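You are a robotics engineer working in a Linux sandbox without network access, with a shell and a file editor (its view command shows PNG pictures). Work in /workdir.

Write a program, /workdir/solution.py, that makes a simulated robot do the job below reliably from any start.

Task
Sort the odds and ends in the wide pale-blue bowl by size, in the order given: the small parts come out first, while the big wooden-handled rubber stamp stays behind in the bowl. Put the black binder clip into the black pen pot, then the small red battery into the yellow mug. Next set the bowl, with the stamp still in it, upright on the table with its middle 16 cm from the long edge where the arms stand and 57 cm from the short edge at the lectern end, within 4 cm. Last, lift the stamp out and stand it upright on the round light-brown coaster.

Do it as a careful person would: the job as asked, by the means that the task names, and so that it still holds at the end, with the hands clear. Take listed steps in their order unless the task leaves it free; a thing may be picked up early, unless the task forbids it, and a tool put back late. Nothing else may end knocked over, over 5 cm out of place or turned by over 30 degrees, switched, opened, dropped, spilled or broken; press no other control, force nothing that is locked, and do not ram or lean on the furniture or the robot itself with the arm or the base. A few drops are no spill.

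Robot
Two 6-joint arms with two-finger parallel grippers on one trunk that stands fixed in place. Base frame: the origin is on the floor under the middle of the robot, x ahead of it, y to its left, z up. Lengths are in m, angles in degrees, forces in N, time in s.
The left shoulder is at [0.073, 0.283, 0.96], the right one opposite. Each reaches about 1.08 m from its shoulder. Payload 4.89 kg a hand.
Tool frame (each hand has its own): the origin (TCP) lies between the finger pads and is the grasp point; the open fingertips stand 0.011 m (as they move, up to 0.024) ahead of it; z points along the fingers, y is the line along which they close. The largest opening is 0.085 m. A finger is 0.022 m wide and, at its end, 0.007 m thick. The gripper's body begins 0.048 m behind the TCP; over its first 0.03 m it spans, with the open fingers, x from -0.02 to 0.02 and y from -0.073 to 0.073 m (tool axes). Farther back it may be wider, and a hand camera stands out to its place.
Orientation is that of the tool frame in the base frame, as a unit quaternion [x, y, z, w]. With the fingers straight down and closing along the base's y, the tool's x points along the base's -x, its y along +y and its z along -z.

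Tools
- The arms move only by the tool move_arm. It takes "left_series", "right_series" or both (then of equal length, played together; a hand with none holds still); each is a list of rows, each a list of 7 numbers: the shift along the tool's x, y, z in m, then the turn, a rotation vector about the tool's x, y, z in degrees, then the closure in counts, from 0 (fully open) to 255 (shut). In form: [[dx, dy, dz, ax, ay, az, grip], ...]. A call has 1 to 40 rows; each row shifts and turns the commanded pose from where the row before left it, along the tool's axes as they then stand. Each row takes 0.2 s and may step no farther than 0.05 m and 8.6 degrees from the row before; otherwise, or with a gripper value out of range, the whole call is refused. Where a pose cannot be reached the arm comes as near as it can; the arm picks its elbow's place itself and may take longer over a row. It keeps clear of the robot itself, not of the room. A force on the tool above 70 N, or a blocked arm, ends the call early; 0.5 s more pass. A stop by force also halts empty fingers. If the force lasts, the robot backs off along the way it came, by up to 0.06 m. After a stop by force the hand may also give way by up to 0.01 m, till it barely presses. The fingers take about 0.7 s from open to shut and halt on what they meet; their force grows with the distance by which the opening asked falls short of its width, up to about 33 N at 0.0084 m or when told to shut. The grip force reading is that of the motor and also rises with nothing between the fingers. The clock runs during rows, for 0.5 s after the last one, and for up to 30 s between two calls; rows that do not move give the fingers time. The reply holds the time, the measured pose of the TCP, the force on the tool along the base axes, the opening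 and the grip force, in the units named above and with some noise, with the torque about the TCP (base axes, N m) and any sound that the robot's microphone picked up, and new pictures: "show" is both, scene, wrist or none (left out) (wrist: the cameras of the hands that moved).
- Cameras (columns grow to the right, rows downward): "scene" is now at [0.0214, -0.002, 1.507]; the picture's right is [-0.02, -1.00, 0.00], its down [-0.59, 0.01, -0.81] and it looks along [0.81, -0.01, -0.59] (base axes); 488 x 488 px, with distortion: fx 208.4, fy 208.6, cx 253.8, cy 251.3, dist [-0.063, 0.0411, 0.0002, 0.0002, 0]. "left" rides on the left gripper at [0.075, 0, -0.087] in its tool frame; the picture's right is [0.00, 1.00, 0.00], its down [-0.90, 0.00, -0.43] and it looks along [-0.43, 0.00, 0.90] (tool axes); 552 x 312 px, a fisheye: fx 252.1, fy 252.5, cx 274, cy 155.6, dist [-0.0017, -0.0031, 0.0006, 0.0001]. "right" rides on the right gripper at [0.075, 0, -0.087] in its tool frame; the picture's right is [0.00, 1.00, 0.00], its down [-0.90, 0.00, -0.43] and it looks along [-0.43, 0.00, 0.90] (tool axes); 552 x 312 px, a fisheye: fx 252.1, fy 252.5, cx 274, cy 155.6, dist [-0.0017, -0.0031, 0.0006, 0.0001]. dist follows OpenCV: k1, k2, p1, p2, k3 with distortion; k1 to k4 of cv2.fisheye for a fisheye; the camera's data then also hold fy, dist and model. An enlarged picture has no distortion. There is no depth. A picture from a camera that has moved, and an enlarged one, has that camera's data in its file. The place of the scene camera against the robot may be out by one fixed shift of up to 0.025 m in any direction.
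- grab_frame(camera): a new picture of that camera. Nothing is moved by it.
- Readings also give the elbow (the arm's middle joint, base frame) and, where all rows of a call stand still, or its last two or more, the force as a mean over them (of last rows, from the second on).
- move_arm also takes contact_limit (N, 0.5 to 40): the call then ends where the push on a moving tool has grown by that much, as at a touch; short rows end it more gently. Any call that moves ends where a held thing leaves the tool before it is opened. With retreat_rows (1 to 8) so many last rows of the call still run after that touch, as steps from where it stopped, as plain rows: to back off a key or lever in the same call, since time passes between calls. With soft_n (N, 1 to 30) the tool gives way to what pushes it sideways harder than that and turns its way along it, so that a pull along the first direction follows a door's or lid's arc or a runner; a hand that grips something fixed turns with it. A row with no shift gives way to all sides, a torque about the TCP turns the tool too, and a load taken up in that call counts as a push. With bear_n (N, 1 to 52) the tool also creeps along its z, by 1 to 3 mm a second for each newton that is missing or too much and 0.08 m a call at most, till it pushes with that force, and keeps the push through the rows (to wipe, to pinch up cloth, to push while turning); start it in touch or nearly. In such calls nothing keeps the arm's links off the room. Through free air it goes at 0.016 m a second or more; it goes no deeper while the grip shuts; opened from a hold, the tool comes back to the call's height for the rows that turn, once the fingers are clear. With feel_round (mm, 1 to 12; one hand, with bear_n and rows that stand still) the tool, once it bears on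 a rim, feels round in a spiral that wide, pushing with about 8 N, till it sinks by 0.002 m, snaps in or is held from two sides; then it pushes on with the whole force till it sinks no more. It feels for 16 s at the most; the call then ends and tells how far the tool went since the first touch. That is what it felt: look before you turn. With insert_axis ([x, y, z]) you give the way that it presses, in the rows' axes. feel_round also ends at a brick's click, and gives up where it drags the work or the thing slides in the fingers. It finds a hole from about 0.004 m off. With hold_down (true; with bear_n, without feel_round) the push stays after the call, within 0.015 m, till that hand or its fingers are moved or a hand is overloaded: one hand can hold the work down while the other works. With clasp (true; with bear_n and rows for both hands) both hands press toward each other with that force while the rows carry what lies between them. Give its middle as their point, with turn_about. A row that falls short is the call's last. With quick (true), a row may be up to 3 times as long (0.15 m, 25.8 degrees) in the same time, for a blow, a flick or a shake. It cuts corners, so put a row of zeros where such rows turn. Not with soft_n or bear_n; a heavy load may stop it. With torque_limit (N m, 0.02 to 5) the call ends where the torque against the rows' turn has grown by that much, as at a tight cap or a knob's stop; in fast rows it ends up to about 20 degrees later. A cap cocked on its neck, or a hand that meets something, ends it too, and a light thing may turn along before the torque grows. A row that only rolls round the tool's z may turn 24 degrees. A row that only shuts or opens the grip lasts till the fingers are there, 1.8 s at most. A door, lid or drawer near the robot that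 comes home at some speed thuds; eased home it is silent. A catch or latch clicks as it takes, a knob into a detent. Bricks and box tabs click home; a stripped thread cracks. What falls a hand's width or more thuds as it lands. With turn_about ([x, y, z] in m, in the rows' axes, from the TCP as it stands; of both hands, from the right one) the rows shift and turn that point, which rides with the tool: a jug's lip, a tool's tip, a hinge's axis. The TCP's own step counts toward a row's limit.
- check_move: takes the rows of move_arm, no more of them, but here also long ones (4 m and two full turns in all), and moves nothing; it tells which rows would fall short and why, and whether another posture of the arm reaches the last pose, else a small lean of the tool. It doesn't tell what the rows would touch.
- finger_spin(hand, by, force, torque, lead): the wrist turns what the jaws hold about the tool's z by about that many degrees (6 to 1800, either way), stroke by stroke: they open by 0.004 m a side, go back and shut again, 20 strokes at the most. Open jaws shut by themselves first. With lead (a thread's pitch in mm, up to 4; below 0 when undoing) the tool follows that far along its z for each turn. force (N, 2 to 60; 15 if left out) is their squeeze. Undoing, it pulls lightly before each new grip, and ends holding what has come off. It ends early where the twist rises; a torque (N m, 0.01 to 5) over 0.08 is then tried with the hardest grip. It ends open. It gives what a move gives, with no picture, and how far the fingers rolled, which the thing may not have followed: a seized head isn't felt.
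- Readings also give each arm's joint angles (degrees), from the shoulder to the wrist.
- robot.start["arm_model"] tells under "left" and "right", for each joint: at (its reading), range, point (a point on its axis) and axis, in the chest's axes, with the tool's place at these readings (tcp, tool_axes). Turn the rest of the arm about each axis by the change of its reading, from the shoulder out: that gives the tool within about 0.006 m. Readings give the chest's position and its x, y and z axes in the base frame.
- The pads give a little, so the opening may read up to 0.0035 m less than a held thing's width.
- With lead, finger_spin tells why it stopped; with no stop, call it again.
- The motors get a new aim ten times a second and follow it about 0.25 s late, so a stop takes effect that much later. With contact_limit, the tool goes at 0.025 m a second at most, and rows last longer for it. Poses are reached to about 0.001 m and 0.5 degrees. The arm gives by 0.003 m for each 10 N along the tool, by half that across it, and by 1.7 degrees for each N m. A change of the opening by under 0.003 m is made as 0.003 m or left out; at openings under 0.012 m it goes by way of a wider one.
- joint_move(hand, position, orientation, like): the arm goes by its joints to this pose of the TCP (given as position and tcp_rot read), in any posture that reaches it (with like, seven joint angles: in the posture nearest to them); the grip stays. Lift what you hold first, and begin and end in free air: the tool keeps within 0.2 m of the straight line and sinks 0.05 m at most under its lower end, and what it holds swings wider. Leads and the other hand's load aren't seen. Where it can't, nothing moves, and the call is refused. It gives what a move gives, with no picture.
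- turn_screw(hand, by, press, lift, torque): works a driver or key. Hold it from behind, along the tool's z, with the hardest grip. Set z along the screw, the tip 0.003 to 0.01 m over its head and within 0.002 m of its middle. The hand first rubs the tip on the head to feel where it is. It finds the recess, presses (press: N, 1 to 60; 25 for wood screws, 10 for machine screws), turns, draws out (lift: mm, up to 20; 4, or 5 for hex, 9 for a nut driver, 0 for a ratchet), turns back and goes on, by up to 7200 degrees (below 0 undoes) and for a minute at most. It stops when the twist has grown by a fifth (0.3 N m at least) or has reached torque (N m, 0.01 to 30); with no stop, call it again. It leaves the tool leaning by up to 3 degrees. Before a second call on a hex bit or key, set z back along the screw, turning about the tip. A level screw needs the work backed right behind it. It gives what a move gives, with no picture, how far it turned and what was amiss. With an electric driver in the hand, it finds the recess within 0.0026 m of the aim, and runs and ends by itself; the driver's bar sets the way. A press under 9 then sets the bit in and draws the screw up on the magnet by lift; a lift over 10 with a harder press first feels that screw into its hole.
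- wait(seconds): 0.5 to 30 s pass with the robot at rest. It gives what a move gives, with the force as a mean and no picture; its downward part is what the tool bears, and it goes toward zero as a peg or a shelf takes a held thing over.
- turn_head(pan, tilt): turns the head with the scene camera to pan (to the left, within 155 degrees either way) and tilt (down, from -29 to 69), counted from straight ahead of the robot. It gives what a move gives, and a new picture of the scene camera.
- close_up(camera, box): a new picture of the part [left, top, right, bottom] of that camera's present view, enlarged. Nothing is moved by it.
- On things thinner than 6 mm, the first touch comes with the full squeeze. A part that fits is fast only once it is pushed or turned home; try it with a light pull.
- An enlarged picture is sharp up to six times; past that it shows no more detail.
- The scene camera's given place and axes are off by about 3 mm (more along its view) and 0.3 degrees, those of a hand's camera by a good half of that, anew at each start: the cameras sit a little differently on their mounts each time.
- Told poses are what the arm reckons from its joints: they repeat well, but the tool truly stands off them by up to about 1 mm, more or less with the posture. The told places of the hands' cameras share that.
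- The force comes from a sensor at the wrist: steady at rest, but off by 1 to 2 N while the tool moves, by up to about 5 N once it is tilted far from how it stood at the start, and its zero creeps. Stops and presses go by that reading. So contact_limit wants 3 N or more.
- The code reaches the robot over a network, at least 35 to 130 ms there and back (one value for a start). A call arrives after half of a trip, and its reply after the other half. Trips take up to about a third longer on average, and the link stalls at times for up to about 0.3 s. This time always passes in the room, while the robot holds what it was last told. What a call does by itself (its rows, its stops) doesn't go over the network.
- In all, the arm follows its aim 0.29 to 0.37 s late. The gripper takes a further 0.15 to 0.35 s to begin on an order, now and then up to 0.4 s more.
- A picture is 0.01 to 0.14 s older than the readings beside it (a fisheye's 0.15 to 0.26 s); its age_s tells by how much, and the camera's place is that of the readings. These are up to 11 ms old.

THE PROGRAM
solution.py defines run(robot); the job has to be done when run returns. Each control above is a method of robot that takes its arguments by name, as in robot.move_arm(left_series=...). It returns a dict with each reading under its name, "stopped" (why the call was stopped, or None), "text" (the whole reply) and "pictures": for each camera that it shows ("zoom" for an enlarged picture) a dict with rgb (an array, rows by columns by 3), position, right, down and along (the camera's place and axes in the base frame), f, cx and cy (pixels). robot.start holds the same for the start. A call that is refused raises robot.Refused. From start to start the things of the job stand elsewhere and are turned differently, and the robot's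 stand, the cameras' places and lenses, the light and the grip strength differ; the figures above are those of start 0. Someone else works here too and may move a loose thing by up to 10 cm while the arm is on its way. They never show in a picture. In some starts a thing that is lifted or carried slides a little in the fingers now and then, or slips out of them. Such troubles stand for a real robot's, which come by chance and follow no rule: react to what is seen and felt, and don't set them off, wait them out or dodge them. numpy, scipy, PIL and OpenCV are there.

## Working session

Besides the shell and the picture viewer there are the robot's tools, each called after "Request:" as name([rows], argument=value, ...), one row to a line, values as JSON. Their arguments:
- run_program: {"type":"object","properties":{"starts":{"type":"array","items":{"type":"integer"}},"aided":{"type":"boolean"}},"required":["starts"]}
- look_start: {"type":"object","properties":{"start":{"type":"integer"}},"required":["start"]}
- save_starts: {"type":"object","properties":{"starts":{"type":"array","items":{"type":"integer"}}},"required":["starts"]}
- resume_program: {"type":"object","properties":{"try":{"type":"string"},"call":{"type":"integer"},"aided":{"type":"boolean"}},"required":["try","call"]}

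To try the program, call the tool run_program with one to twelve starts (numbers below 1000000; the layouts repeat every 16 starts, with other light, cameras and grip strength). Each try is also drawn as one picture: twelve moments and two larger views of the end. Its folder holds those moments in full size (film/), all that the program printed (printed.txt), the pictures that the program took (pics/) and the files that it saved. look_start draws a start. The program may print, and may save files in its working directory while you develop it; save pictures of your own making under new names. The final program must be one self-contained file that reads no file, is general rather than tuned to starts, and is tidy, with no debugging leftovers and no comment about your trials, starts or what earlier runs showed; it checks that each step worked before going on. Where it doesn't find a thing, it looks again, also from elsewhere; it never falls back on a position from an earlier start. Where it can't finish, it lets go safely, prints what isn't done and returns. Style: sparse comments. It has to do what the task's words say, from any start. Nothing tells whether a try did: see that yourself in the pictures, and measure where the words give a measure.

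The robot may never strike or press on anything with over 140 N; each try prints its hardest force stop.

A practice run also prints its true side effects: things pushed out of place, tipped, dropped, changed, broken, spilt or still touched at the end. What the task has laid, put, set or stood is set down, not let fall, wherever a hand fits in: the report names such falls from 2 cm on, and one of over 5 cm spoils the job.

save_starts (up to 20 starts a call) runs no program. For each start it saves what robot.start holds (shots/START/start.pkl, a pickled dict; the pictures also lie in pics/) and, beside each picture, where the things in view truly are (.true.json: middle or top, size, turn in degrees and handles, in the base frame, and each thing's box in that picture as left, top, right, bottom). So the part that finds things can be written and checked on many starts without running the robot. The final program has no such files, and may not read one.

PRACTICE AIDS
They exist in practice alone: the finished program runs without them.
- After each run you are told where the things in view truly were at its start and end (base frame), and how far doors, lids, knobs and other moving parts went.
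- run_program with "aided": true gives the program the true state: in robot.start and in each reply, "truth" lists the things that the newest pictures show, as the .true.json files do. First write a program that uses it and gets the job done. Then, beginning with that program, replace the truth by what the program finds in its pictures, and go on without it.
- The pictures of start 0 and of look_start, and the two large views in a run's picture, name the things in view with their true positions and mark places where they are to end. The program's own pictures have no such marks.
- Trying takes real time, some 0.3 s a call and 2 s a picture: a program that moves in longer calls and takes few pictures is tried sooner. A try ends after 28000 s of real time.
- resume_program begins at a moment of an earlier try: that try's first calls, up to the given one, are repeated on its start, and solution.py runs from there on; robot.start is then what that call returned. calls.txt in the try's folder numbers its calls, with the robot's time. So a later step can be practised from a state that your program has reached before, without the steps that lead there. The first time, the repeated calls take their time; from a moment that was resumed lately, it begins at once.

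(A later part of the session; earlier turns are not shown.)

```bash
cd /workdir && cat src/e_scout.py src/e_eyes.py src/e_arms.py
```

```text
# ---------------------------------------------------------------- finding things

class Stuck(Exception):
    """The job cannot go on."""


STRAY = {"clip": 0.2, "battery": 0.65, "stamp": 0.4}  # how far from where it was last known a thing can have got


class Scout:
    """Keeps track of where things are, by taking the hands' cameras to them."""

    def __init__(self, robot, arms):
        self.arms, self.eyes = arms, Eyes(robot, arms)
        self.things, self.table, self.unseen, self.sights = {}, None, set(SOLID), []

    def obstacles(self, hand):
        load = self.arms.load[hand]
        return without(self.things, load.name, *self.within(load.name)) if load else self.things

    def is_in(self, name, vessel):
        return (name in self.things and vessel in self.things
                and apart(middle_of(name, self.things[name]), self.things[vessel].p) < ROUND[vessel].radius - 0.004)

    def within(self, vessel):
        return [name for name in SOLID if vessel in ROUND and self.is_in(name, vessel)]

    def put(self, name, pose):
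        for inside in self.within(name):
            self.things[inside] = compose(compose(pose, inverse(self.things[name])), self.things[inside])
        self.things[name] = pose

    def park(self, hand):
        return self.arms.travel(hand, Pose(PARKING * [1, SIDE[hand], 1], DOWN), self.obstacles(hand))

    def go(self, hand, pose, heights=(HEADROOM, 0.2), step=0.04):
        for other in SIDE.keys() - {hand}:
            self.park(other)
        return self.arms.travel(hand, pose, self.obstacles(hand), heights, step)

    def look(self, hand, target, distance, radius, **wishes):
        """A picture of the target by that hand, or by the other if it is out of reach and nothing is held."""
        for hand in [hand] if self.arms.load[hand] else sorted(SIDE, key=lambda other: other != hand):
            here, balls = self.arms.pose(hand), self.arms.balls(hand)
            pose = plan_view(hand, here, self.obstacles(hand), target, distance, balls, **wishes)
            if pose is not None:
                self.go(hand, pose)
                return self.eyes.from_hand(hand, target, radius)
        return None

    def look_again(self, first, target, radius, **wishes):
        """Adds a slanting view, from another side than the last times."""
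        sights = [unit(target - first.position), *self.sights[-2:]]
        other = self.look(first.hand, target, 0.22, radius, unlike=sights, **wishes)
        if not other:
            return [first]
        self.sights.append(unit(target - other.position))
        return [first, other]

    def on_top(self, points, margin=0.0):
        x, y = np.moveaxis(apply(inverse(self.table), points)[..., :2], -1, 0)
        return (x > margin) & (x < TABLE_DEPTH - margin) & (y < -margin)

    def top_only(self, picture, place, radius):
        around = disc(on_table(place), radius, 0.01)
        return picture.masked(around[self.on_top(around, -0.005)], keep=True)

    def sweep(self, hand, first, reach=np.inf):
        """Wide views of the table, outward from the first place."""
        x, y = grid(np.arange(0.1, 0.6, 0.2), np.arange(-1.5, -0.05, 0.2))
        places = apply(self.table, np.column_stack([x, y, 0 * x]))
        places = places[apart(places, first) < reach + 0.08]
        for place in [on_table(first), *places[np.argsort(apart(places, first))]]:
            picture = self.look(hand if self.arms.load[hand] else nearer_hand(place), place, 0.34, 0.2)
            if picture:
                yield picture, place

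    def survey(self):
        for hand in SIDE:
            self.park(hand)
        self.find_table()
        self.park("left")
        targets = [apply(self.table, np.array([[0.3, y, 0]]))[0] for y in (-0.35, -0.75, -1.15)]
        pictures = self.eyes.from_head(targets, 0.33)
        for name in ("bowl", "mug", "pot", "coaster", "tall glass", "glass"):
            fits = [fit_round(name, picture, target, 0.4, self.on_top) for picture, target in zip(pictures, targets)]
            fits = [fit for fit in fits if credible(name, fit)]
            if fits:
                pose = self.things[name] = max(fits, key=merit).pose
                pictures = [picture.masked(apply(pose, LOOKS[name].lines.at * 1.08)) for picture in pictures]

    def find_table(self):
        """Measures the table's near corner at the lectern end, which is to the robot's left."""
        for xy in ((0.62, 0.76), (0.62, 0.6), (0.5, 0.9), (0.75, 0.9), (0.45, 0.65)):
            corner = self.look("left", on_table(xy), 0.42, 0.32)
            fit = fit_table([corner], on_table(xy)) if corner else None
            if credible("table", fit):
                edge = self.look("left", apply(fit.pose, np.array([[0.03, -FROM_SHORT_EDGE, 0]]))[0], 0.42, 0.32)
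                pictures = [corner, edge] if edge else [corner]
                fit = refine(LOOKS["table"], pictures, single(fit.pose), 0.008, RESTS, 0.001)
                if credible("table", fit):
                    self.table = fit.pose
                    return
        raise Stuck("the corner of the table is not to be seen")

    def notice(self, name, picture, middle, radius):
        picture = picture and self.clear_view(name, picture)
        fit = picture and fit_round(name, picture, middle, radius, self.on_top)
        if not fit:
            return False
        fit = self.eyes.fit_near(name, picture, fit.pose, 0.008)
        expected = name in self.things and apart(fit.pose.p, self.things[name].p) < 0.012
        seen = credible(name, fit, 0.75 if expected else 1.0)
        if seen:
            self.put(name, self.things.get(name, fit.pose)._replace(p=fit.pose.p))
        return seen

    def clear_view(self, name, picture):
        if name == "coaster":
            for other in self.things.keys() & VESSELS:
                picture = picture.masked(apply(self.things[other], LOOKS[other].lines.at))
        return picture

    def find_round(self, hand, name):
        """Returns a close picture from above, with the thing in its middle."""
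        def close_look():
            for _ in range(3):
                aim = self.things[name].p
                picture = self.look(hand, aim + 0.6 * ROUND[name].height * Z, 0.22, ROUND[name].radius + 0.035)
                if not self.notice(name, picture, aim, 0.11):
                    break
                at = self.things[name].p
                if apart(at, aim) < 0.025:
                    self.things[name] = Pose(at, handle_turn(picture, at) if name == "mug" else UPRIGHT)
                    return picture
            return None

        picture = close_look() if name in self.things else None
        if picture:
            return picture
        for wide, place in self.sweep(hand, self.things[name].p if name in self.things else self.arms.pose(hand).p):
            picture = self.notice(name, wide, place, 0.2) and close_look()
            if picture:
                return picture
        raise Stuck(f"the {name} is not to be seen")

    def look_into_bowl(self, hand, wanted, share=1.0):
        """Finds the bowl and, of the wanted things, those that are in it."""
        for _ in range(3):
            above = self.find_round(hand, "bowl")
            bowl, fresh = self.things["bowl"], self.eyes.error[above.hand] is None
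            pictures = self.look_again(above, bowl.p + 0.03 * Z, 0.1, reverse=fresh)
            if fresh and len(pictures) == 2 and pictures[1].hand == above.hand:
                self.eyes.calibrate(above.hand, pictures, bowl)
            fits = [self.eyes.fit_near("bowl", picture, bowl) for picture in pictures]
            if credible("bowl", fits[-1]) and apart(fits[0].pose.p, fits[-1].pose.p) < 0.008:
                break
        self.put("bowl", Pose(np.mean([fit.pose.p for fit in fits], 0), UPRIGHT))
        rim = self.things["bowl"].p + ring(ROUND["bowl"].inner, ROUND["bowl"].height, 24)
        inside, found = [picture.masked(rim, keep=True) for picture in pictures], []
        for name in sorted(wanted, reverse=True):
            fit = fit_small(name, pictures if name == "stamp" else inside, self.things, self.things["bowl"].p, 0.066)
            if credible(name, fit, share):
                self.things[name] = fit.pose
                self.unseen.discard(name)
                found.append(name)
                if name == "stamp":
                    inside = [picture.behind(placed(fit.pose, thing_balls(name)), 0.0015) for picture in inside]
        return found

    def look_into(self, hand, name, vessel):
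        """Whether the thing is in its vessel: the clip shows as sharp edges on the plain floor, the battery as red."""
        above, shape = self.find_round(hand, vessel), ROUND[vessel]
        at = self.things[vessel].p

        def shows_in(picture):
            mouth = picture.masked(at + ring(shape.inner - 0.003, shape.height, 24), keep=True)
            pixel = norm(at - picture.position) / picture.f / MM
            if name == "battery":
                return (mouth.free * picture.colours["pink"]).sum() * pixel ** 2 > 40
            floor = mouth.masked(at + ring(shape.inner - 0.007, shape.floor, 24), keep=True)
            return floor.free[norm(picture.edges) > 0.85].sum() * pixel > 100

        there = shows_in(above)
        if not there and name == "battery":  # it may stand on end
            there = shows_in(self.look_again(above, at + shape.height * Z, 0.07)[-1])
        if there:
            self.things[name] = pick_out(lying(name, on_table(at, shape.floor)[None], UPRIGHT[None]), 0)
        return there

    def look_at(self, hand, name, place):
        """Whether the thing lies or stands in the open near this place."""
        for _ in range(2):
            above = self.look(hand, place + 0.02 * Z, 0.22, 0.085)
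            if not above:
                break
            pictures = self.look_again(above, place + 0.02 * Z, 0.085)
            pictures = [self.top_only(picture, place, 0.16) for picture in pictures]
            fit = fit_small(name, pictures, self.things, place, 0.055)
            seen = on_table(middle_of(name, fit.pose))
            if credible(name, fit) and apart(seen, place) < 0.04:
                self.things[name] = fit.pose
                return True
            if not credible(name, fit, 0.75) or apart(seen, place) < 0.02:
                break
            place = seen
        return False

    def look_at_load(self, hand):
        """Measures how far the held thing has slid down, which the fingers' opening does not tell."""
        load, here = self.arms.load[hand], self.arms.pose(hand)
        was = compose(here, load.held)
        picture = self.eyes.from_hand(hand, middle_of(load.name, was), 0.09, of_load=True)
        poses = spread(was.p - np.arange(0, 0.04, 0.003)[:, None] * Z, was.R[None])
        fit = search(LOOKS[load.name], [picture], poses, 0.004, FLOATS, 4,
                     possible=lambda tried: apart(tried.p, was.p) < 0.008)
        sag = was.p[2] - fit.pose.p[2]
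        if credible(load.name, fit, 0.75) and sag > 0.005:
            self.arms.load[hand] = load._replace(held=compose(inverse(here), shifted(was, -sag * Z)))

    def find_small(self, hand, name):
        """Looks where the thing was last known to be, and from there outward."""
        if name not in self.things:
            self.things[name] = self.things.get("bowl", self.arms.pose(hand))
        last = on_table(middle_of(name, self.things[name]))
        others = sorted({*self.within("bowl"), *self.unseen} - {name})

        def in_bowl(share):
            hands = sorted(SIDE, key=lambda other: other != hand)
            return any(name in self.look_into_bowl(either, [name, *others], share) for either in hands)

        def in_vessel(vessel):
            if vessel == "bowl":
                return name in self.look_into_bowl(hand, [name, *others])
            if vessel == "coaster":
                self.find_round(hand, vessel)
                return self.look_at(hand, name, self.things[vessel].p)
            return self.look_into(hand, name, vessel)

        def possible(points):
            return self.on_top(points) & (apart(points, last) < STRAY[name])

        homes = [vessel for vessel in (TARGET[name], "bowl") if vessel in self.things]
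        near = [vessel for vessel in homes if apart(last, self.things[vessel].p) < ROUND[vessel].radius + 0.04]
        del self.things[name]
        if any(in_vessel(vessel) for vessel in near):
            return
        for n, (picture, place) in enumerate(self.sweep(hand, last, STRAY[name])):
            for spot in spots_like(name, self.top_only(picture, place, 0.28), self.things, place, 0.18, possible):
                if self.look_at(picture.hand, name, spot):
                    return
            if n == 0 and any(in_bowl(1.0) if vessel == "bowl" else in_vessel(vessel) for vessel in homes):
                return
        if not in_bowl(0.75):
            raise Stuck(f"the {name} is not to be seen")
# ---------------------------------------------------------------- the eyes

CAMERA_SLACK = 0.013


def camera_pose(view):
    return Pose(np.array(view["position"], float), np.column_stack([view["right"], view["down"], view["along"]]))


class Eyes:
    def __init__(self, robot, arms):
        self.robot, self.arms = robot, arms
        self.views = dict(robot.start["pictures"])
        self.mount = {hand: compose(inverse(arms.pose(hand)), camera_pose(self.views[hand])) for hand in SIDE}
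        self.error = {hand: None for hand in SIDE}
        self.gains = {camera: white_balance(view["rgb"]) for camera, view in self.views.items()}

    def zoom(self, camera, where, target, radius):
        view = self.views[camera]
        size = np.array(view["rgb"].shape[1::-1])
        ray = (target - where.p) @ where.R
        spot = unit(ray[:2]) * np.radians(angle(ray, Z)) if camera in SIDE else ray[:2] / ray[2]
        middle = np.clip(view["f"] * spot + [view["cx"], view["cy"]], 20, size - 20)
        half = np.clip(view["f"] * radius / norm(ray), 46, 190)
        box = np.clip([middle - half, middle + half], 0, size)
        reply = self.robot.close_up(camera=camera, box=box.astype(int).ravel().tolist())
        return Picture(reply["pictures"]["zoom"], self.gains[camera])

    def from_head(self, targets, radius):
        self.views["scene"] = self.robot.turn_head(pan=0, tilt=42)["pictures"]["scene"]
        return [self.zoom("scene", camera_pose(self.views["scene"]), target, radius) for target in targets]

    def from_hand(self, hand, target, radius, of_load=False):
        pose, balls = self.arms.pose(hand), hand_balls(self.arms.gap(hand)) if of_load else self.arms.balls(hand)
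        picture = self.zoom(hand, compose(pose, self.mount[hand]), target, radius)
        picture = picture.behind(placed(pose, balls), 0.002)
        picture.hand, picture.tool = hand, pose.R
        if self.error[hand] is not None:
            picture.position += pose.R @ self.error[hand]
        return picture

    def fit_near(self, name, picture, pose, step=0.004):
        """Until it is calibrated, a camera may be nearer or farther than it is told to be."""
        freedom = FLOATS if self.error[picture.hand] is None else SLIDES
        fit = refine(LOOKS[name], [picture], single(pose), step, freedom,
                     possible=lambda poses: np.abs(poses.p[:, 2] - pose.p[2]) < CAMERA_SLACK)
        sight = middle_of(name, fit.pose) - picture.position
        return fit._replace(pose=shifted(fit.pose, sight * (pose.p - fit.pose.p)[2] / sight[2]))

    def calibrate(self, hand, pictures, bowl):
        """Finds how far the camera sits off its told place, from views of the bowl with the hand turned round."""
        fits = [refine(LOOKS["bowl"], [picture], single(bowl), 0.008, FLOATS) for picture in pictures]
        system = np.vstack([np.hstack([-picture.tool, UPRIGHT[:, :2]]) for picture in pictures] + [0.2 * np.eye(3, 5)])
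        seen = np.concatenate([fit.pose.p - bowl.p for fit in fits] + [np.zeros(3)])
        solution = np.linalg.lstsq(system, seen, rcond=None)[0]
        sound = norm(solution[:3]) < CAMERA_SLACK and norm(system @ solution - seen) < 0.004
        if sound and all(credible("bowl", fit) for fit in fits):
            self.error[hand] = solution[:3]
            for picture in pictures:
                picture.position += picture.tool @ solution[:3]
# ---------------------------------------------------------------- the arms

Load = namedtuple("Load", "name held gap")


class Setback(Exception):
    """A step went amiss and can be tried again."""


class Lost(Setback):
    """The held thing has left the fingers; its name and its last pose are given."""


class Arms:
    def __init__(self, robot):
        self.robot, self.state = robot, robot.start
        self.grip = {hand: 0 for hand in SIDE}
        self.load = {hand: None for hand in SIDE}

    def pose(self, hand):
        return Pose(np.array(self.state[hand + "_position"], float),
                    Rotation.from_quat(self.state[hand + "_tcp_rot"]).as_matrix())

    def gap(self, hand):
        return self.state[hand + "_finger_gap"]

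    def balls(self, hand):
        load = self.load[hand]
        return with_load(self.gap(hand), load.name, load.held) if load else hand_balls(self.gap(hand))

    def send(self, hand, rows, **options):
        self.state = self.robot.move_arm(**{hand + "_series": rows}, **options)
        load, stopped = self.load[hand], self.state["stopped"]
        if load and (self.gap(hand) < 0.3 * load.gap or "left the tool" in (stopped or "")):
            self.load[hand] = None
            raise Lost(load.name, compose(self.pose(hand), load.held))
        return stopped

    def follow(self, hand, corners, step=0.04, degrees=8.0, **options):
        """Moves through the corners with soft ends; tells why it was stopped, if it was."""
        here = self.pose(hand)
        way = route(hand, [here, *corners], step / 8, degrees / 8)
        marks, n = [0], len(way.p)
        while marks[-1] < n:
            left = n - marks[-1]
            marks.append(marks[-1] + min(left, 8, 3 * len(marks), max(2, left // 2)))
        rows = []
        for i in marks[1:]:
            to = pick_out(way, i - 1)
            move = compose(inverse(here), to)
            rotation = Rotation.from_matrix(move.R).as_rotvec(degrees=True)
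            rows.append([*move.p.tolist(), *rotation.tolist(), self.grip[hand]])
            here = to
        if not options:
            rows.append([0.0] * 6 + [self.grip[hand]])
        for i in range(0, len(rows), 40):
            stopped = self.send(hand, rows[i:i + 40], **options)
            if stopped:
                return stopped
        return None

    def feel(self, hand, goal, limit=4.0):
        """Moves slowly to the goal; true if it touched something on the way."""
        return bool(self.follow(hand, [goal], 0.016, contact_limit=limit))

    def travel(self, hand, goal, things, heights=(HEADROOM, 0.2), step=0.04):
        for _ in range(3):
            here = self.pose(hand)
            off = norm(goal.p - here.p), Rotation.from_matrix(here.R.T @ goal.R).magnitude()
            if off[0] < 0.002 and off[1] < 0.015:
                return True
            near = off[0] < 0.07 and off[1] < 0.6
            corners = plan_route(hand, here, goal, self.balls(hand), things, (0.0, *heights) if near else heights)
            self.follow(hand, corners[1:], step)
        return norm(goal.p - self.pose(hand).p) < 0.004

    def open(self, hand, gap):
        self.load[hand] = None
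        self.grip[hand] = int(np.clip(round(SHUT * (1 - gap / WIDE_OPEN)), 0, SHUT))
        self.send(hand, [[0.0] * 6 + [self.grip[hand]]])

    def shut(self, hand, width):
        """Closes in small steps, so as not to flick the thing, and then with full force."""
        steps = range(self.grip[hand] + 11, int(SHUT * (1 - (width - 0.004) / WIDE_OPEN)), 11)
        counts = [c for c in steps if c < SHUT - 10]
        self.grip[hand] = SHUT
        self.send(hand, [[0.0] * 6 + [c] for c in counts + [SHUT] * 4])
```

```bash
cd /workdir && cat src/a_head.py src/c_vision.py src/c_match.py; cat t54.py
```

```text
"""Sort the odds and ends in the bowl: clip to the pen pot, battery to the mug,
bowl to its place on the table, stamp upright on the coaster."""
import copy
import itertools
from collections import namedtuple
from functools import cached_property

import cv2
import numpy as np
from scipy.spatial.transform import Rotation

MM = 0.001
TABLE_Z, TABLE_DEPTH = 0.75, 0.72
FROM_LONG_EDGE, FROM_SHORT_EDGE = 0.16, 0.57
X, Y, Z = np.eye(3)
DOWN = np.diag([-1.0, 1.0, -1.0])
SIDE = {"left": 1, "right": -1}
SHUT, WIDE_OPEN = 255, 0.0853
PARKING = np.array([0.42, 0.5, 1.1])
UPRIGHT = np.eye(3)
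VESSELS = {"bowl", "pot", "mug"}
TARGET = {"clip": "pot", "battery": "mug", "bowl": "table", "stamp": "coaster"}

Pose = namedtuple("Pose", "p R")
Round = namedtuple("Round", "radius height inner foot floor")
ROUND = {
    "bowl": Round(0.0855, 0.064, 0.081, 0.068, 0.004),
    "pot": Round(0.041, 0.098, 0.037, 0.041, 0.004),
    "mug": Round(0.039, 0.095, 0.0345, 0.039, 0.007),
    "coaster": Round(0.050, 0.006, 0.0, 0.050, 0.006),
    "tall glass": Round(0.055, 0.160, 0.025, 0.055, 0.0),  # the glasses with a margin, as they are only to be avoided
    "glass": Round(0.055, 0.130, 0.025, 0.055, 0.0),
}
# Rounded boxes (middle, half size of the core, radius) in mm, in each thing's own frame.
SOLID = {
    "clip": [((0, -7.5, 0), (14, 1, 6.2), 2), ((0, 2, 0), (14, 6, 4), 2), ((0, 25, 0), (5, 13, 0), 2)],
    "battery": [((0, 0, 0), (0, 19, 0), 7.2)],
    "stamp": [((0, 0, 8.5), (28, 12, 5.5), 3), ((0, 0, 30), (0, 0, 12), 8),
              ((0, 0, 47), (0, 0, 0), 11.5), ((0, 0, 61), (0, 0, 2), 15)],
}
HANDLE = (57, 0, 52), (11, 3, 24), 8  # the mug's
KNOB = np.array([0, 0, 0.062])
# The stamp's block: closing axis, width, and where (x, y, z in mm) the pads may take it.
BLOCK_FACES = [(0, 0.062, [0], [-4, 4], [9, 15]), (1, 0.030, [-19, 0, 19], [0], [9, 15]),
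               (2, 0.017, [-22, 22], [-3, 3], [8.5])]
# ---------------------------------------------------------------- pictures

def ramp(x, zero, one):
    return np.clip((x - zero) / (one - zero), 0, 1)


def white_balance(rgb):
    """Gains that make the brightest unclipped parts of a wide view (glare, paper, walls) neutral."""
    pixels = cv2.GaussianBlur(rgb.astype(np.float32), (0, 0), 1.5).reshape(-1, 3)
    pixels = pixels[(pixels.max(1) < 245) & (pixels.min(1) > 10)]
    bright = pixels[pixels.min(1) >= np.percentile(pixels.min(1), 93)]
    return np.clip(np.median(bright[:, [1]] / bright, 0), 0.85, 1.15)


def balanced(rgb, gains):
    unclipped = ramp(rgb.min(-1, keepdims=True).astype(np.float32), 250, 220)
    return np.minimum(rgb * (1 + unclipped * (gains - 1)), 255).astype(np.float32)


def speckle(rgb):
    """Fine texture, as of cork; the medians leave out edges."""
    blue = cv2.GaussianBlur(rgb[..., 2], (0, 0), 1.0).astype(np.uint8)
    plain = cv2.medianBlur(blue, 9)
    return cv2.blur(cv2.medianBlur(cv2.absdiff(blue, plain), 9).astype(np.float32), (5, 5)) / (plain + np.float32(20))


def colour_maps(rgb):
    r, g, b = np.moveaxis(cv2.GaussianBlur(rgb, (0, 0), 1.2) + 4, -1, 0)
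    light, redness, warmth = (r + g + b) / 3, np.log(r / g), np.log(g / b)
    tan = ramp(g - b, 12, 26)
    bleached = ramp(np.minimum(r, g), 250, 257) * (0.45 + 0.55 * ramp(g - b, 2, 16))  # plain white may be anything
    cork = np.maximum(tan * ramp(warmth, 0.95, 0.65) * ramp(np.abs(redness - 0.2), 0.35, 0.2), bleached)
    grey = ramp(redness, 0.3, 0.13)
    return {"floor": tan, "top": 1 - tan, "cork": cork, "wood": cork * ramp(speckle(rgb), 0.026, 0.013),
            "red": ramp(redness, 0.35, 0.65) * ramp(r, 45, 75), "pink": ramp(redness - warmth, 0.06, 0.14),
            "yellow": ramp(warmth, 0.45, 0.8) * ramp(redness, 0.5, 0.3) * ramp(g, 35, 60),
            "blue": ramp(light, 60, 110) * ramp(r - b, 26, 2),
            "pale": ramp(light, 85, 135) * ramp(r - b, 50, 26),
            "dark": grey * ramp(light, 195, 125),
            "black": grey * ramp(light, 175, 110) * (0.6 + 0.4 * ramp(light, 105, 70))}


def edge_map(rgb):
    """Thin edges as vectors at twice their angle, so that clutter cancels when it is blurred."""
    image = np.log(cv2.GaussianBlur(rgb, (0, 0), 1.2) + 25)
    dx, dy = cv2.Sobel(image, -1, 1, 0, scale=1 / 8), cv2.Sobel(image, -1, 0, 1, scale=1 / 8)
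    cos, sin = (dx * dx - dy * dy).mean(-1), (2 * dx * dy).mean(-1)
    power = np.hypot(cos, sin) + 1e-12
    normal = np.arctan2(sin, cos) / 2
    nx, ny = np.cos(normal), np.sin(normal)
    v, u = np.indices(power.shape, np.float32)
    crest = np.all([power >= cv2.remap(power, u + k * nx, v + k * ny, cv2.INTER_LINEAR) for k in (-1, 1)], 0)
    weight = crest * np.tanh(np.maximum(np.sqrt(power) - 0.003, 0) / 0.025) / np.maximum(np.abs(nx), np.abs(ny))
    return np.dstack([cos, sin]) * (-weight / power)[..., None]


class Picture:
    """An enlarged, and so undistorted, picture."""

    def __init__(self, data, gains):
        self.position, self.f = np.array(data["position"], float), data["f"]
        self.lens = np.array([[self.f, 0, data["cx"]], [0, self.f, data["cy"]], [0, 0, 1]]) @ np.array(
            [data["right"], data["down"], data["along"]])
        self.hand = self.tool = None
        self.rgb = balanced(data["rgb"], gains)
        self.colours, self.edges, self.blurred = colour_maps(self.rgb), edge_map(self.rgb), {}
        self.free = np.ones(self.rgb.shape[:2], np.float32)

    def project(self, points):
        h = ((points - self.position) @ self.lens.T).astype(np.float32)
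        return h[..., :2] / np.maximum(h[..., 2:], 0.01)

    def shows(self, points):
        pixels = self.project(points)
        return ((pixels > 0) & (pixels < self.free.shape[::-1])).all(-1)

    def limited(self, free):
        other = copy.copy(self)
        other.free, other.blurred = self.free * free, {}
        return other

    def masked(self, points, keep=False):
        """A copy in which what lies within the outline of these points is left out, or is all that is kept."""
        inside = np.zeros_like(self.free)
        cv2.fillConvexPoly(inside, cv2.convexHull(np.clip(self.project(points), -9999, 9999).astype(np.int32)), 1)
        return self.limited(inside if keep else 1 - inside)

    def behind(self, balls, margin=0.0):
        """A copy in which what these balls hide is left out."""
        free = np.ones_like(self.free)
        for ball in balls:
            u, v, depth = self.lens @ (ball[:3] - self.position)
            if depth > 0.02:
                radius = self.f * (ball[3] + margin) * norm(ball[:3] - self.position) / depth ** 2
                cv2.circle(free, (int(u / depth), int(v / depth)), int(radius), 0, -1)
        return self.limited(free)

    def sample(self, kind, sigma, u, v):
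        """Values of the blurred edges or of a colour at these pixels, and how free the view is there."""
        sigma = 2 ** (round(2 * np.log2(np.clip(sigma, 1, 32))) / 2)
        if (kind, sigma) not in self.blurred:
            if kind == "edges":
                field = cv2.GaussianBlur(self.edges * self.free[..., None], (0, 0), sigma) * np.float32(sigma * 2.5)
                field /= np.maximum(norm(field), 1)[..., None]
            else:
                field = cv2.GaussianBlur(self.colours[kind], (0, 0), sigma) * self.free
            self.blurred[kind, sigma] = np.dstack([field, self.free])
        return np.moveaxis(cv2.remap(self.blurred[kind, sigma], u, v, cv2.INTER_LINEAR), -1, 0)


# ---------------------------------------------------------------- what the things look like

Lines = namedtuple("Lines", "at along left right kind")
Patch = namedtuple("Patch", "colour at normal")
# For full marks, the needed share of a thing's outline has to be in view, and plenty of its colour has to show.
Looks = namedtuple("Looks", "lines patches needed plenty", defaults=[0.5, 1.0])
SMOOTH, RIDGE, GROOVE, WIRE = range(4)


def strokes(starts, ends, left, right, kinds, step):
    counts = np.round(norm(ends - starts) / step + 0.3).astype(int)
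    i = np.repeat(np.arange(len(counts)), counts)
    k = (np.arange(len(i)) - (np.cumsum(counts) - counts)[i] + 0.5) / counts[i]
    return Lines(starts[i] + k[:, None] * (ends - starts)[i], unit(ends - starts)[i], left[i], right[i], kinds[i])


def loft(section, profile, colours, step, axes=np.eye(3)):
    """A solid of scaled copies of the section, at the (scale, height) steps of the profile; all in mm."""
    section = np.array(section, float)
    rings = np.array([np.column_stack([section * scale, np.full(len(section), z)]) for scale, z in profile]) @ axes * MM
    ahead = np.roll(rings, -1, 1)
    normal = unit(np.cross(unit(ahead[1:] - rings[:-1]), unit(rings[1:] - ahead[:-1])))
    middle = (rings[1:] + rings[:-1] + ahead[1:] + ahead[:-1]) / 4
    joins = [(rings[1:-1], ahead[1:-1], normal[:-1], normal[1:], middle[1:] - middle[:-1]),
             (rings[:-1], rings[1:], np.roll(normal, 1, 1), normal, middle - np.roll(middle, 1, 1))]
    starts, ends, left, right, across = (np.vstack([a.reshape(-1, 3) for a in both]) for both in zip(*joins))
    bend = angle(left, right)
    kinds = np.where(bend < 35, SMOOTH, np.where(dot(left, across) < 0, RIDGE, GROOVE))
    keep = (bend > 1) & ((kinds != SMOOTH) | (dot(left, across) < 0))
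    patches = []
    for band, colour in enumerate(colours):
        if colour:
            low, high = (rings[band] + ahead[band]) / 2, (rings[band + 1] + ahead[band + 1]) / 2
            spots = strokes(low, high, normal[band], normal[band], np.zeros(len(low)), 2 * step * MM)
            patches.append(Patch(colour, spots.at, spots.left))
    return Looks(strokes(starts[keep], ends[keep], left[keep], right[keep], kinds[keep], step * MM), patches)


def wire(points, step):
    p = np.array(points) * MM
    return Looks(strokes(p[:-1], p[1:], 0 * p, 0 * p, np.full(len(p), WIRE), step * MM), [])


def joined(*parts):
    patches = [patch for part in parts for patch in part.patches]
    merged = [Patch(colour, *(np.vstack(a) for a in zip(*(p[1:] for p in patches if p.colour == colour))))
              for colour in sorted({p.colour for p in patches})]
    return Looks(Lines(*(np.concatenate(a) for a in zip(*(part.lines for part in parts)))), merged)


def circle(n):
    return ring(1, 0, n)[:, :2]


LOOP = np.array([(11.4, 9.5, 0), (5.3, 14.5, 0), (6.3, 35.5, 0), (3, 39.3, 0)])  # one half of the clip's
EDGES = np.array([(0, -0.7, 0), (0, 0, 0), (0.5, 0, 0)])  # of the table, from its near corner at the lectern end


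def table_corner():
    edges = wire(EDGES / MM, 8).lines
    inward, up = np.cross(edges.along, Z), np.tile(Z, (len(edges.at), 1))
    return Looks(edges, [Patch("top", edges.at + 0.012 * inward, up), Patch("floor", edges.at - 0.025 * inward, up)])


LOOKS = {
    "table": table_corner(),
    "bowl": joined(loft(circle(48), [(0, 0), (69, 0), (86, 63.5), (76.5, 33.75), (67, 4), (0, 4)],
                        [None, "blue", "blue"], 11)),
    "pot": joined(loft(circle(32), [(38.4, 94), (38.4, 90), (40.7, 90), (40.7, 98), (38.4, 98), (38.4, 94)],
                       [None, None, "dark"], 8),
                  loft(circle(32), [(0, 0), (41, 0), (41, 10.5), (38.7, 10.5), (38.7, 4), (0, 4)],
                       [None, "dark", None, None, "dark"], 8)),
    "mug": joined(loft(circle(32), [(0, 0), (39, 0), (39.2, 95), (35.3, 95), (35.2, 75), (34.5, 6), (0, 6)],
                       [None, "yellow", None, "pale"], 8)),
    "coaster": joined(loft(circle(32), [(0, 0), (50, 0), (50, 6), (0, 6)], [None, None, "cork"], 10)),
    "glass": joined(loft(circle(32), [(0, 0), (29, 0), (31.5, 120), (0, 120)], [], 6)),
    "tall glass": joined(loft(circle(32), [(0, 0), (29, 0), (31.5, 150), (0, 150)], [], 6)),
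    "stamp": joined(loft([(30.6, -14.6), (30.6, 14.6), (-30.6, 14.6), (-30.6, -14.6)],
                         [(0, 0), (0.93, 0), (1, 3.3), (1, 16.7), (0, 16.7)], ["red", "red", "wood", "wood"], 3),
                    loft(circle(16), [(8.9, 17), (7, 34), (15.5, 57), (14.7, 69), (5.5, 77), (0, 77)],
                         ["wood"] * 5, 4)),
    "battery": joined(loft(circle(16), [(0, -24.5), (6.9, -24.5), (6.9, 13), (6.9, 23.3), (0, 23.3)],
                           [None, "red"], 2, np.array([Z, X, Y]))),
    "clip": joined(loft([(-10.5, -8.1), (4.8, -6.5), (10, -0.7), (10, 0.7), (4.8, 6.5), (-10.5, 8.1)],
                        [(0, -15.8), (1, -15.8), (1, 15.8), (0, 15.8)], ["black"] * 3, 2, np.array([Y, Z, X])),
                   wire([*LOOP, *LOOP[::-1] * [-1, 1, 1]], 2))._replace(needed=0.8, plenty=0.7),
}
# ---------------------------------------------------------------- matching

Fit = namedtuple("Fit", "pose outline colour")
SLIDES, RESTS, FLOATS, FREE = np.array([[1, 1, 0, 0, 0, 0], [1, 1, 0, 0, 0, 1], [1, 1, 1, 0, 0, 0], [1] * 6])


def match(looks, pictures, poses, blur, stride=1):
    """How well outline and colours, each from 0 to 1, agree with the pictures at each of these poses."""
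    lines = Lines(*(a[::stride] for a in looks.lines))
    sums = np.zeros((1 + len(looks.patches), 3, len(poses.p)))
    for picture in pictures:
        eye = ((picture.position - poses.p)[:, None] @ poses.R)[:, 0]
        lens = (picture.lens @ poses.R).astype(np.float32)
        origin = ((poses.p - picture.position) @ picture.lens.T).astype(np.float32)
        sigma = blur * picture.f / np.median(norm(eye))

        def facing(at, normal):
            return eye @ normal.T > dot(at, normal)

        def imaged(vectors):
            return (lens.reshape(-1, 3) @ vectors.T.astype(np.float32)).reshape(len(lens), 3, -1).swapaxes(0, 1)

        def pixels(at):
            u, v, depth = imaged(at) + origin.T[..., None]
            depth = np.maximum(depth, 0.01)
            return u / depth, v / depth

        left, right = facing(lines.at, lines.left), facing(lines.at, lines.right)
        shown = np.choose(lines.kind, [left != right, left | right, left & right, True])
        some = shown.any(0)
        u, v = pixels(lines.at[some])
        du, dv, dz = imaged(lines.along[some])
        du, dv = du - u * dz, dv - v * dz
        length = np.hypot(du, dv) + 1e-3
        cos, sin, free = picture.sample("edges", sigma, u, v)
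        weight = shown[:, some] * length / picture.f
        agree = (cos * (du * du - dv * dv) + sin * 2 * du * dv) / length ** 2
        sums[0] += (weight * agree * free).sum(1), (weight * free).sum(1), weight.sum(1)
        for total, patch in zip(sums[1:], looks.patches):
            at, normal = patch.at[::stride], patch.normal[::stride]
            weight = np.maximum(eye @ normal.T - dot(at, normal), 0) / norm(eye)[:, None]
            value, free = picture.sample(patch.colour, sigma / 2, *pixels(at))
            total += (weight * value).sum(1), (weight * free).sum(1), weight.sum(1)
    outline = sums[0, 0] / np.maximum(sums[0, 1], looks.needed * sums[0, 2] + 1e-6)
    value, free, whole = sums[1:].sum(0)
    return Fit(poses, outline, np.minimum(value / np.maximum(free, 0.5 * whole + 1e-6), looks.plenty))


def merit(fit):
    return fit.outline + fit.colour


def refine(looks, pictures, poses, step, freedom, finest=0.0004, possible=None):
    """Climbs from each of the poses, in steps that shrink with the blur; returns the best fit."""
    random, at = np.random.default_rng(0), looks.lines.at
    pivot = (at.min(0) + at.max(0)) / 2
    size, tries = norm(at - pivot).mean(), 10 * freedom.sum()
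    while True:
        for reach in (0.7, 0.5, 0.35, 0.25)[:2 + freedom.sum() // 3]:
            n = len(poses.p)
            moves = random.normal(size=(n, tries, 6)) * freedom * step * reach * random.uniform(0.2, 1.3, (n, tries, 1))
            moves[:, 0] = 0
            turns = Rotation.from_rotvec(moves[..., 3:].reshape(-1, 3) / size).as_matrix()
            R = turns.reshape(n, tries, 3, 3) @ poses.R[:, None]
            p = (poses.p + poses.R @ pivot)[:, None] + moves[..., :3] - R @ pivot
            tried = Pose(p.reshape(-1, 3), R.reshape(-1, 3, 3))
            fits = match(looks, pictures, tried, 0.7 * step)
            score = merit(fits) + (possible(tried) if possible else 0)
            best = score.reshape(n, tries).argmax(1) + np.arange(n) * tries
            poses = pick_out(tried, best)
        best = best[np.argsort(-score[best])]
        if step <= finest:
            return Fit(pick_out(tried, best[0]), fits.outline[best[0]], fits.colour[best[0]])
        poses, step = pick_out(tried, best[:max(2, 2 * n // 3)]), max(step / 2, finest)


def search(looks, pictures, poses, step, freedom, keep=8, **options):
    """Refines the likeliest of many poses that lie about a step apart."""
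    stride = 1 + 2 * (len(looks.lines.at) // 200)
    score = np.concatenate([merit(match(looks, pictures, pick_out(poses, slice(i, i + 2000)), 0.7 * step, stride))
                            for i in range(0, len(poses.p), 2000)])
    likely = pick_out(poses, np.argsort(-score)[:60 * keep])
    chosen, left = [], np.ones(len(likely.p), bool)
    while left.any() and len(chosen) < keep:
        i = left.argmax()
        chosen.append(i)
        left &= (norm(likely.p - likely.p[i]) > 2.5 * step) | (np.abs(likely.R - likely.R[i]).max((1, 2)) > 0.45)
    return refine(looks, pictures, pick_out(likely, chosen), step, freedom, **options)


def spread(places, turns):
    return Pose(np.repeat(places, len(turns), 0), np.tile(turns, (len(places), 1, 1)))


def disc(middle, radius, step):
    x, y = grid(*[np.arange(-radius, radius + step / 2, step)] * 2)
    return middle + np.column_stack([x, y, 0 * x])[np.hypot(x, y) <= radius]


def single(pose):
    return Pose(pose.p[None], pose.R[None])


def resting(name):
    """The ways in which a small thing lies still on a level floor."""
    tips = {"clip": [(X, -7), (X, 90)], "battery": [(X, 0)], "stamp": [(X, 0), (X, 90), (Y, 105)]}[name]
    on_end = [turn(X, 90), turn(X, -90)] if name == "battery" else []
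    return np.array([turn(Z, yaw) @ turn(*tip) for tip in tips for yaw in range(0, 360, 15)] + on_end)


def any_way(name):
    axis, spins = {"clip": (Y, range(0, 180, 30)), "battery": (Y, [0]), "stamp": (Z, range(0, 180, 30))}[name]
    rise, yaw, spin = grid(range(-20, 81, 20) if name != "battery" else range(-80, 81, 20), range(0, 360, 20), spins)
    return swing(axis + 1e-3, leaning(rise + 90, yaw)) @ turn(axis, spin)


def lying(name, places, turns, lift=0.0):
    """Poses with the thing's middle over the places and its lowest point on them."""
    balls = thing_balls(name)
    middle = turns @ balls[:, :3].mean(0) * [1, 1, 0]
    offsets = (lift - lowest(Pose(0 * middle, turns), balls))[:, None] * Z - middle
    poses = spread(places, turns)
    return shifted(poses, np.tile(offsets, (len(places), 1)))


def middle_of(name, pose):
    return apply(pose, thing_balls(name)[:, :3]).mean(0)


LEAST = {"table": (0.35, 0.65), "bowl": (0.28, 0.55), "pot": (0.38, 0.5), "mug": (0.25, 0.55), "coaster": (0.3, 0.7),
         "tall glass": (0.45, 0), "glass": (0.45, 0), "clip": (0.36, 0.42), "battery": (0.3, 0.3), "stamp": (0.2, 0.6)}


def credible(name, fit, share=1.0):
    return fit is not None and fit.outline >= share * LEAST[name][0] and fit.colour >= share * LEAST[name][1]


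def fit_round(name, picture, middle, radius, allowed):
    places = disc(on_table(middle), radius, 0.008)
    places = places[picture.shows(places + ROUND[name].height / 2 * Z) & allowed(places)]
    return search(LOOKS[name], [picture], spread(places, UPRIGHT[None]), 0.008, SLIDES, 12) if len(places) else None


def handle_turn(picture, at):
    """The mug's turn, by the narrow yellow strip of its handle as seen from above."""
    yaws = np.arange(0, 360, 3.0)
    spots = picture.project(at + 0.078 * Z + heading(yaws)[:, None] * np.array([[0.05], [0.056], [0.062]]))
    yellow = picture.sample("yellow", 4, spots[..., 0], spots[..., 1])[0].mean(1)
    strip = sum(np.roll(yellow, k) for k in range(-3, 4))
    return turn(Z, yaws[np.argmax(strip - np.maximum(np.roll(strip, 7), np.roll(strip, -7)))])


def fit_table(pictures, middle):
    poses = spread(disc(middle, 0.3, 0.015), turn(Z, np.arange(-12, 12.1, 2.0)))
    return search(LOOKS["table"], pictures, poses, 0.015, RESTS, finest=0.001)


def floor_spots(things, middle, radius, step):
    spots = disc(middle, radius, step)
    return np.column_stack([spots[:, :2], floor_under(things, spots)])


def spots_like(name, picture, things, middle, radius, allowed):
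    """Up to three places in the open that are worth a closer look."""
    for vessel in things.keys() & VESSELS:
        picture = picture.masked(apply(things[vessel], LOOKS[vessel].lines.at))
    places = floor_spots(things, middle, radius, 0.007)
    places = places[picture.shows(places) & allowed(places)]
    for _ in range(3):
        if len(places):
            fit = search(LOOKS[name], [picture], lying(name, places, resting(name)), 0.005, RESTS, 24)
            spot = on_table(middle_of(name, fit.pose))
            places = places[apart(places, spot) > 0.05]
            if credible(name, fit, 0.75):
                yield spot


def fit_small(name, pictures, things, middle, radius):
    """The thing lying level on whatever is there, unless a leaning pose fits clearly better."""
    balls, solid = thing_balls(name), without(things, name, "clip", "battery")
    corners = balls[np.unique(np.argmax(balls[:, :3] @ np.array(grid(*[(-1, 1)] * 3)), 0))]

    def possible(poses, farthest=1.0):
        room = clearance(poses, corners, solid)
        return (room > -0.004) & (room < farthest) & (lowest(poses, corners) > TABLE_Z - 0.004)

    def best_of(places, turns, step, freedom, farthest=1.0):
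        poses = lying(name, places, turns)
        keep = possible(poses, farthest)
        poses = pick_out(poses, keep) if keep.any() else poses
        return search(LOOKS[name], pictures, poses, step, freedom, 12, possible=possible)

    level = best_of(floor_spots(things, middle, radius, 0.005), resting(name), 0.004, RESTS)
    near = floor_spots(things, middle_of(name, level.pose), 0.024, 0.008)
    fits = [best_of(np.vstack([near, near + 0.01 * Z]), any_way(name), 0.006, FREE)]
    if not credible(name, level, 1.3):
        fits.append(best_of(floor_spots(things, middle, radius, 0.008), any_way(name), 0.006, FREE, 0.004))
    better = [fit for fit in fits if merit(fit) > merit(level) + 0.1 and fit.outline > level.outline]
    return max(better, key=merit, default=level)
import numpy as np,time,types
from solution import *
rng=np.random.default_rng(1)
J=Job.__new__(Job); J.missed=[]; J.pushed=[]; J.spare=None
bowl=Pose(on_table((.849,-.003)),UPRIGHT)
J.things=dict(bowl=bowl,stamp=Pose(on_table((.88,-.007),.004),UPRIGHT),mug=Pose(on_table((.756,-.39)),turn(Z,97.)),pot=Pose(on_table((.82,.39)),UPRIGHT),coaster=Pose(on_table((.982,.171)),UPRIGHT))
J.scout=Scout.__new__(Scout); J.scout.things=J.things; J.scout.table=Pose(on_table((.579,.784)),UPRIGHT)
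for az,r in [(253,.055),(253,.059),(180,.059),(120,.059),(60,.059),(300,.058),(200,.02),(90,.03),(-40,.057)]:
    J.things['battery']=Pose(on_table(bowl.p+heading(float(az))*r,.029),turn(X,-90.)); t=time.process_time()
    aim,g=J.plan('battery','mug'); nd=J.way_to_free('battery',g)
    pl=g and plan_placing('battery',g,compose(inverse(g.pose),J.things['battery']),J.things,aim)
    print(az,r,aim.target,g and (g.hand,round(g.score,1),(g.pose.p-J.things['battery'].p).round(3),g.pose.R[:,2].round(2)),'fall',pl and round(lowest(compose(pl.pose,compose(inverse(g.pose),J.things['battery'])),thing_balls('battery'))-.757,3),'nudge',nd and (nd.name,round(nd.score,1)),'%.1fs'%(time.process_time()-t))
```

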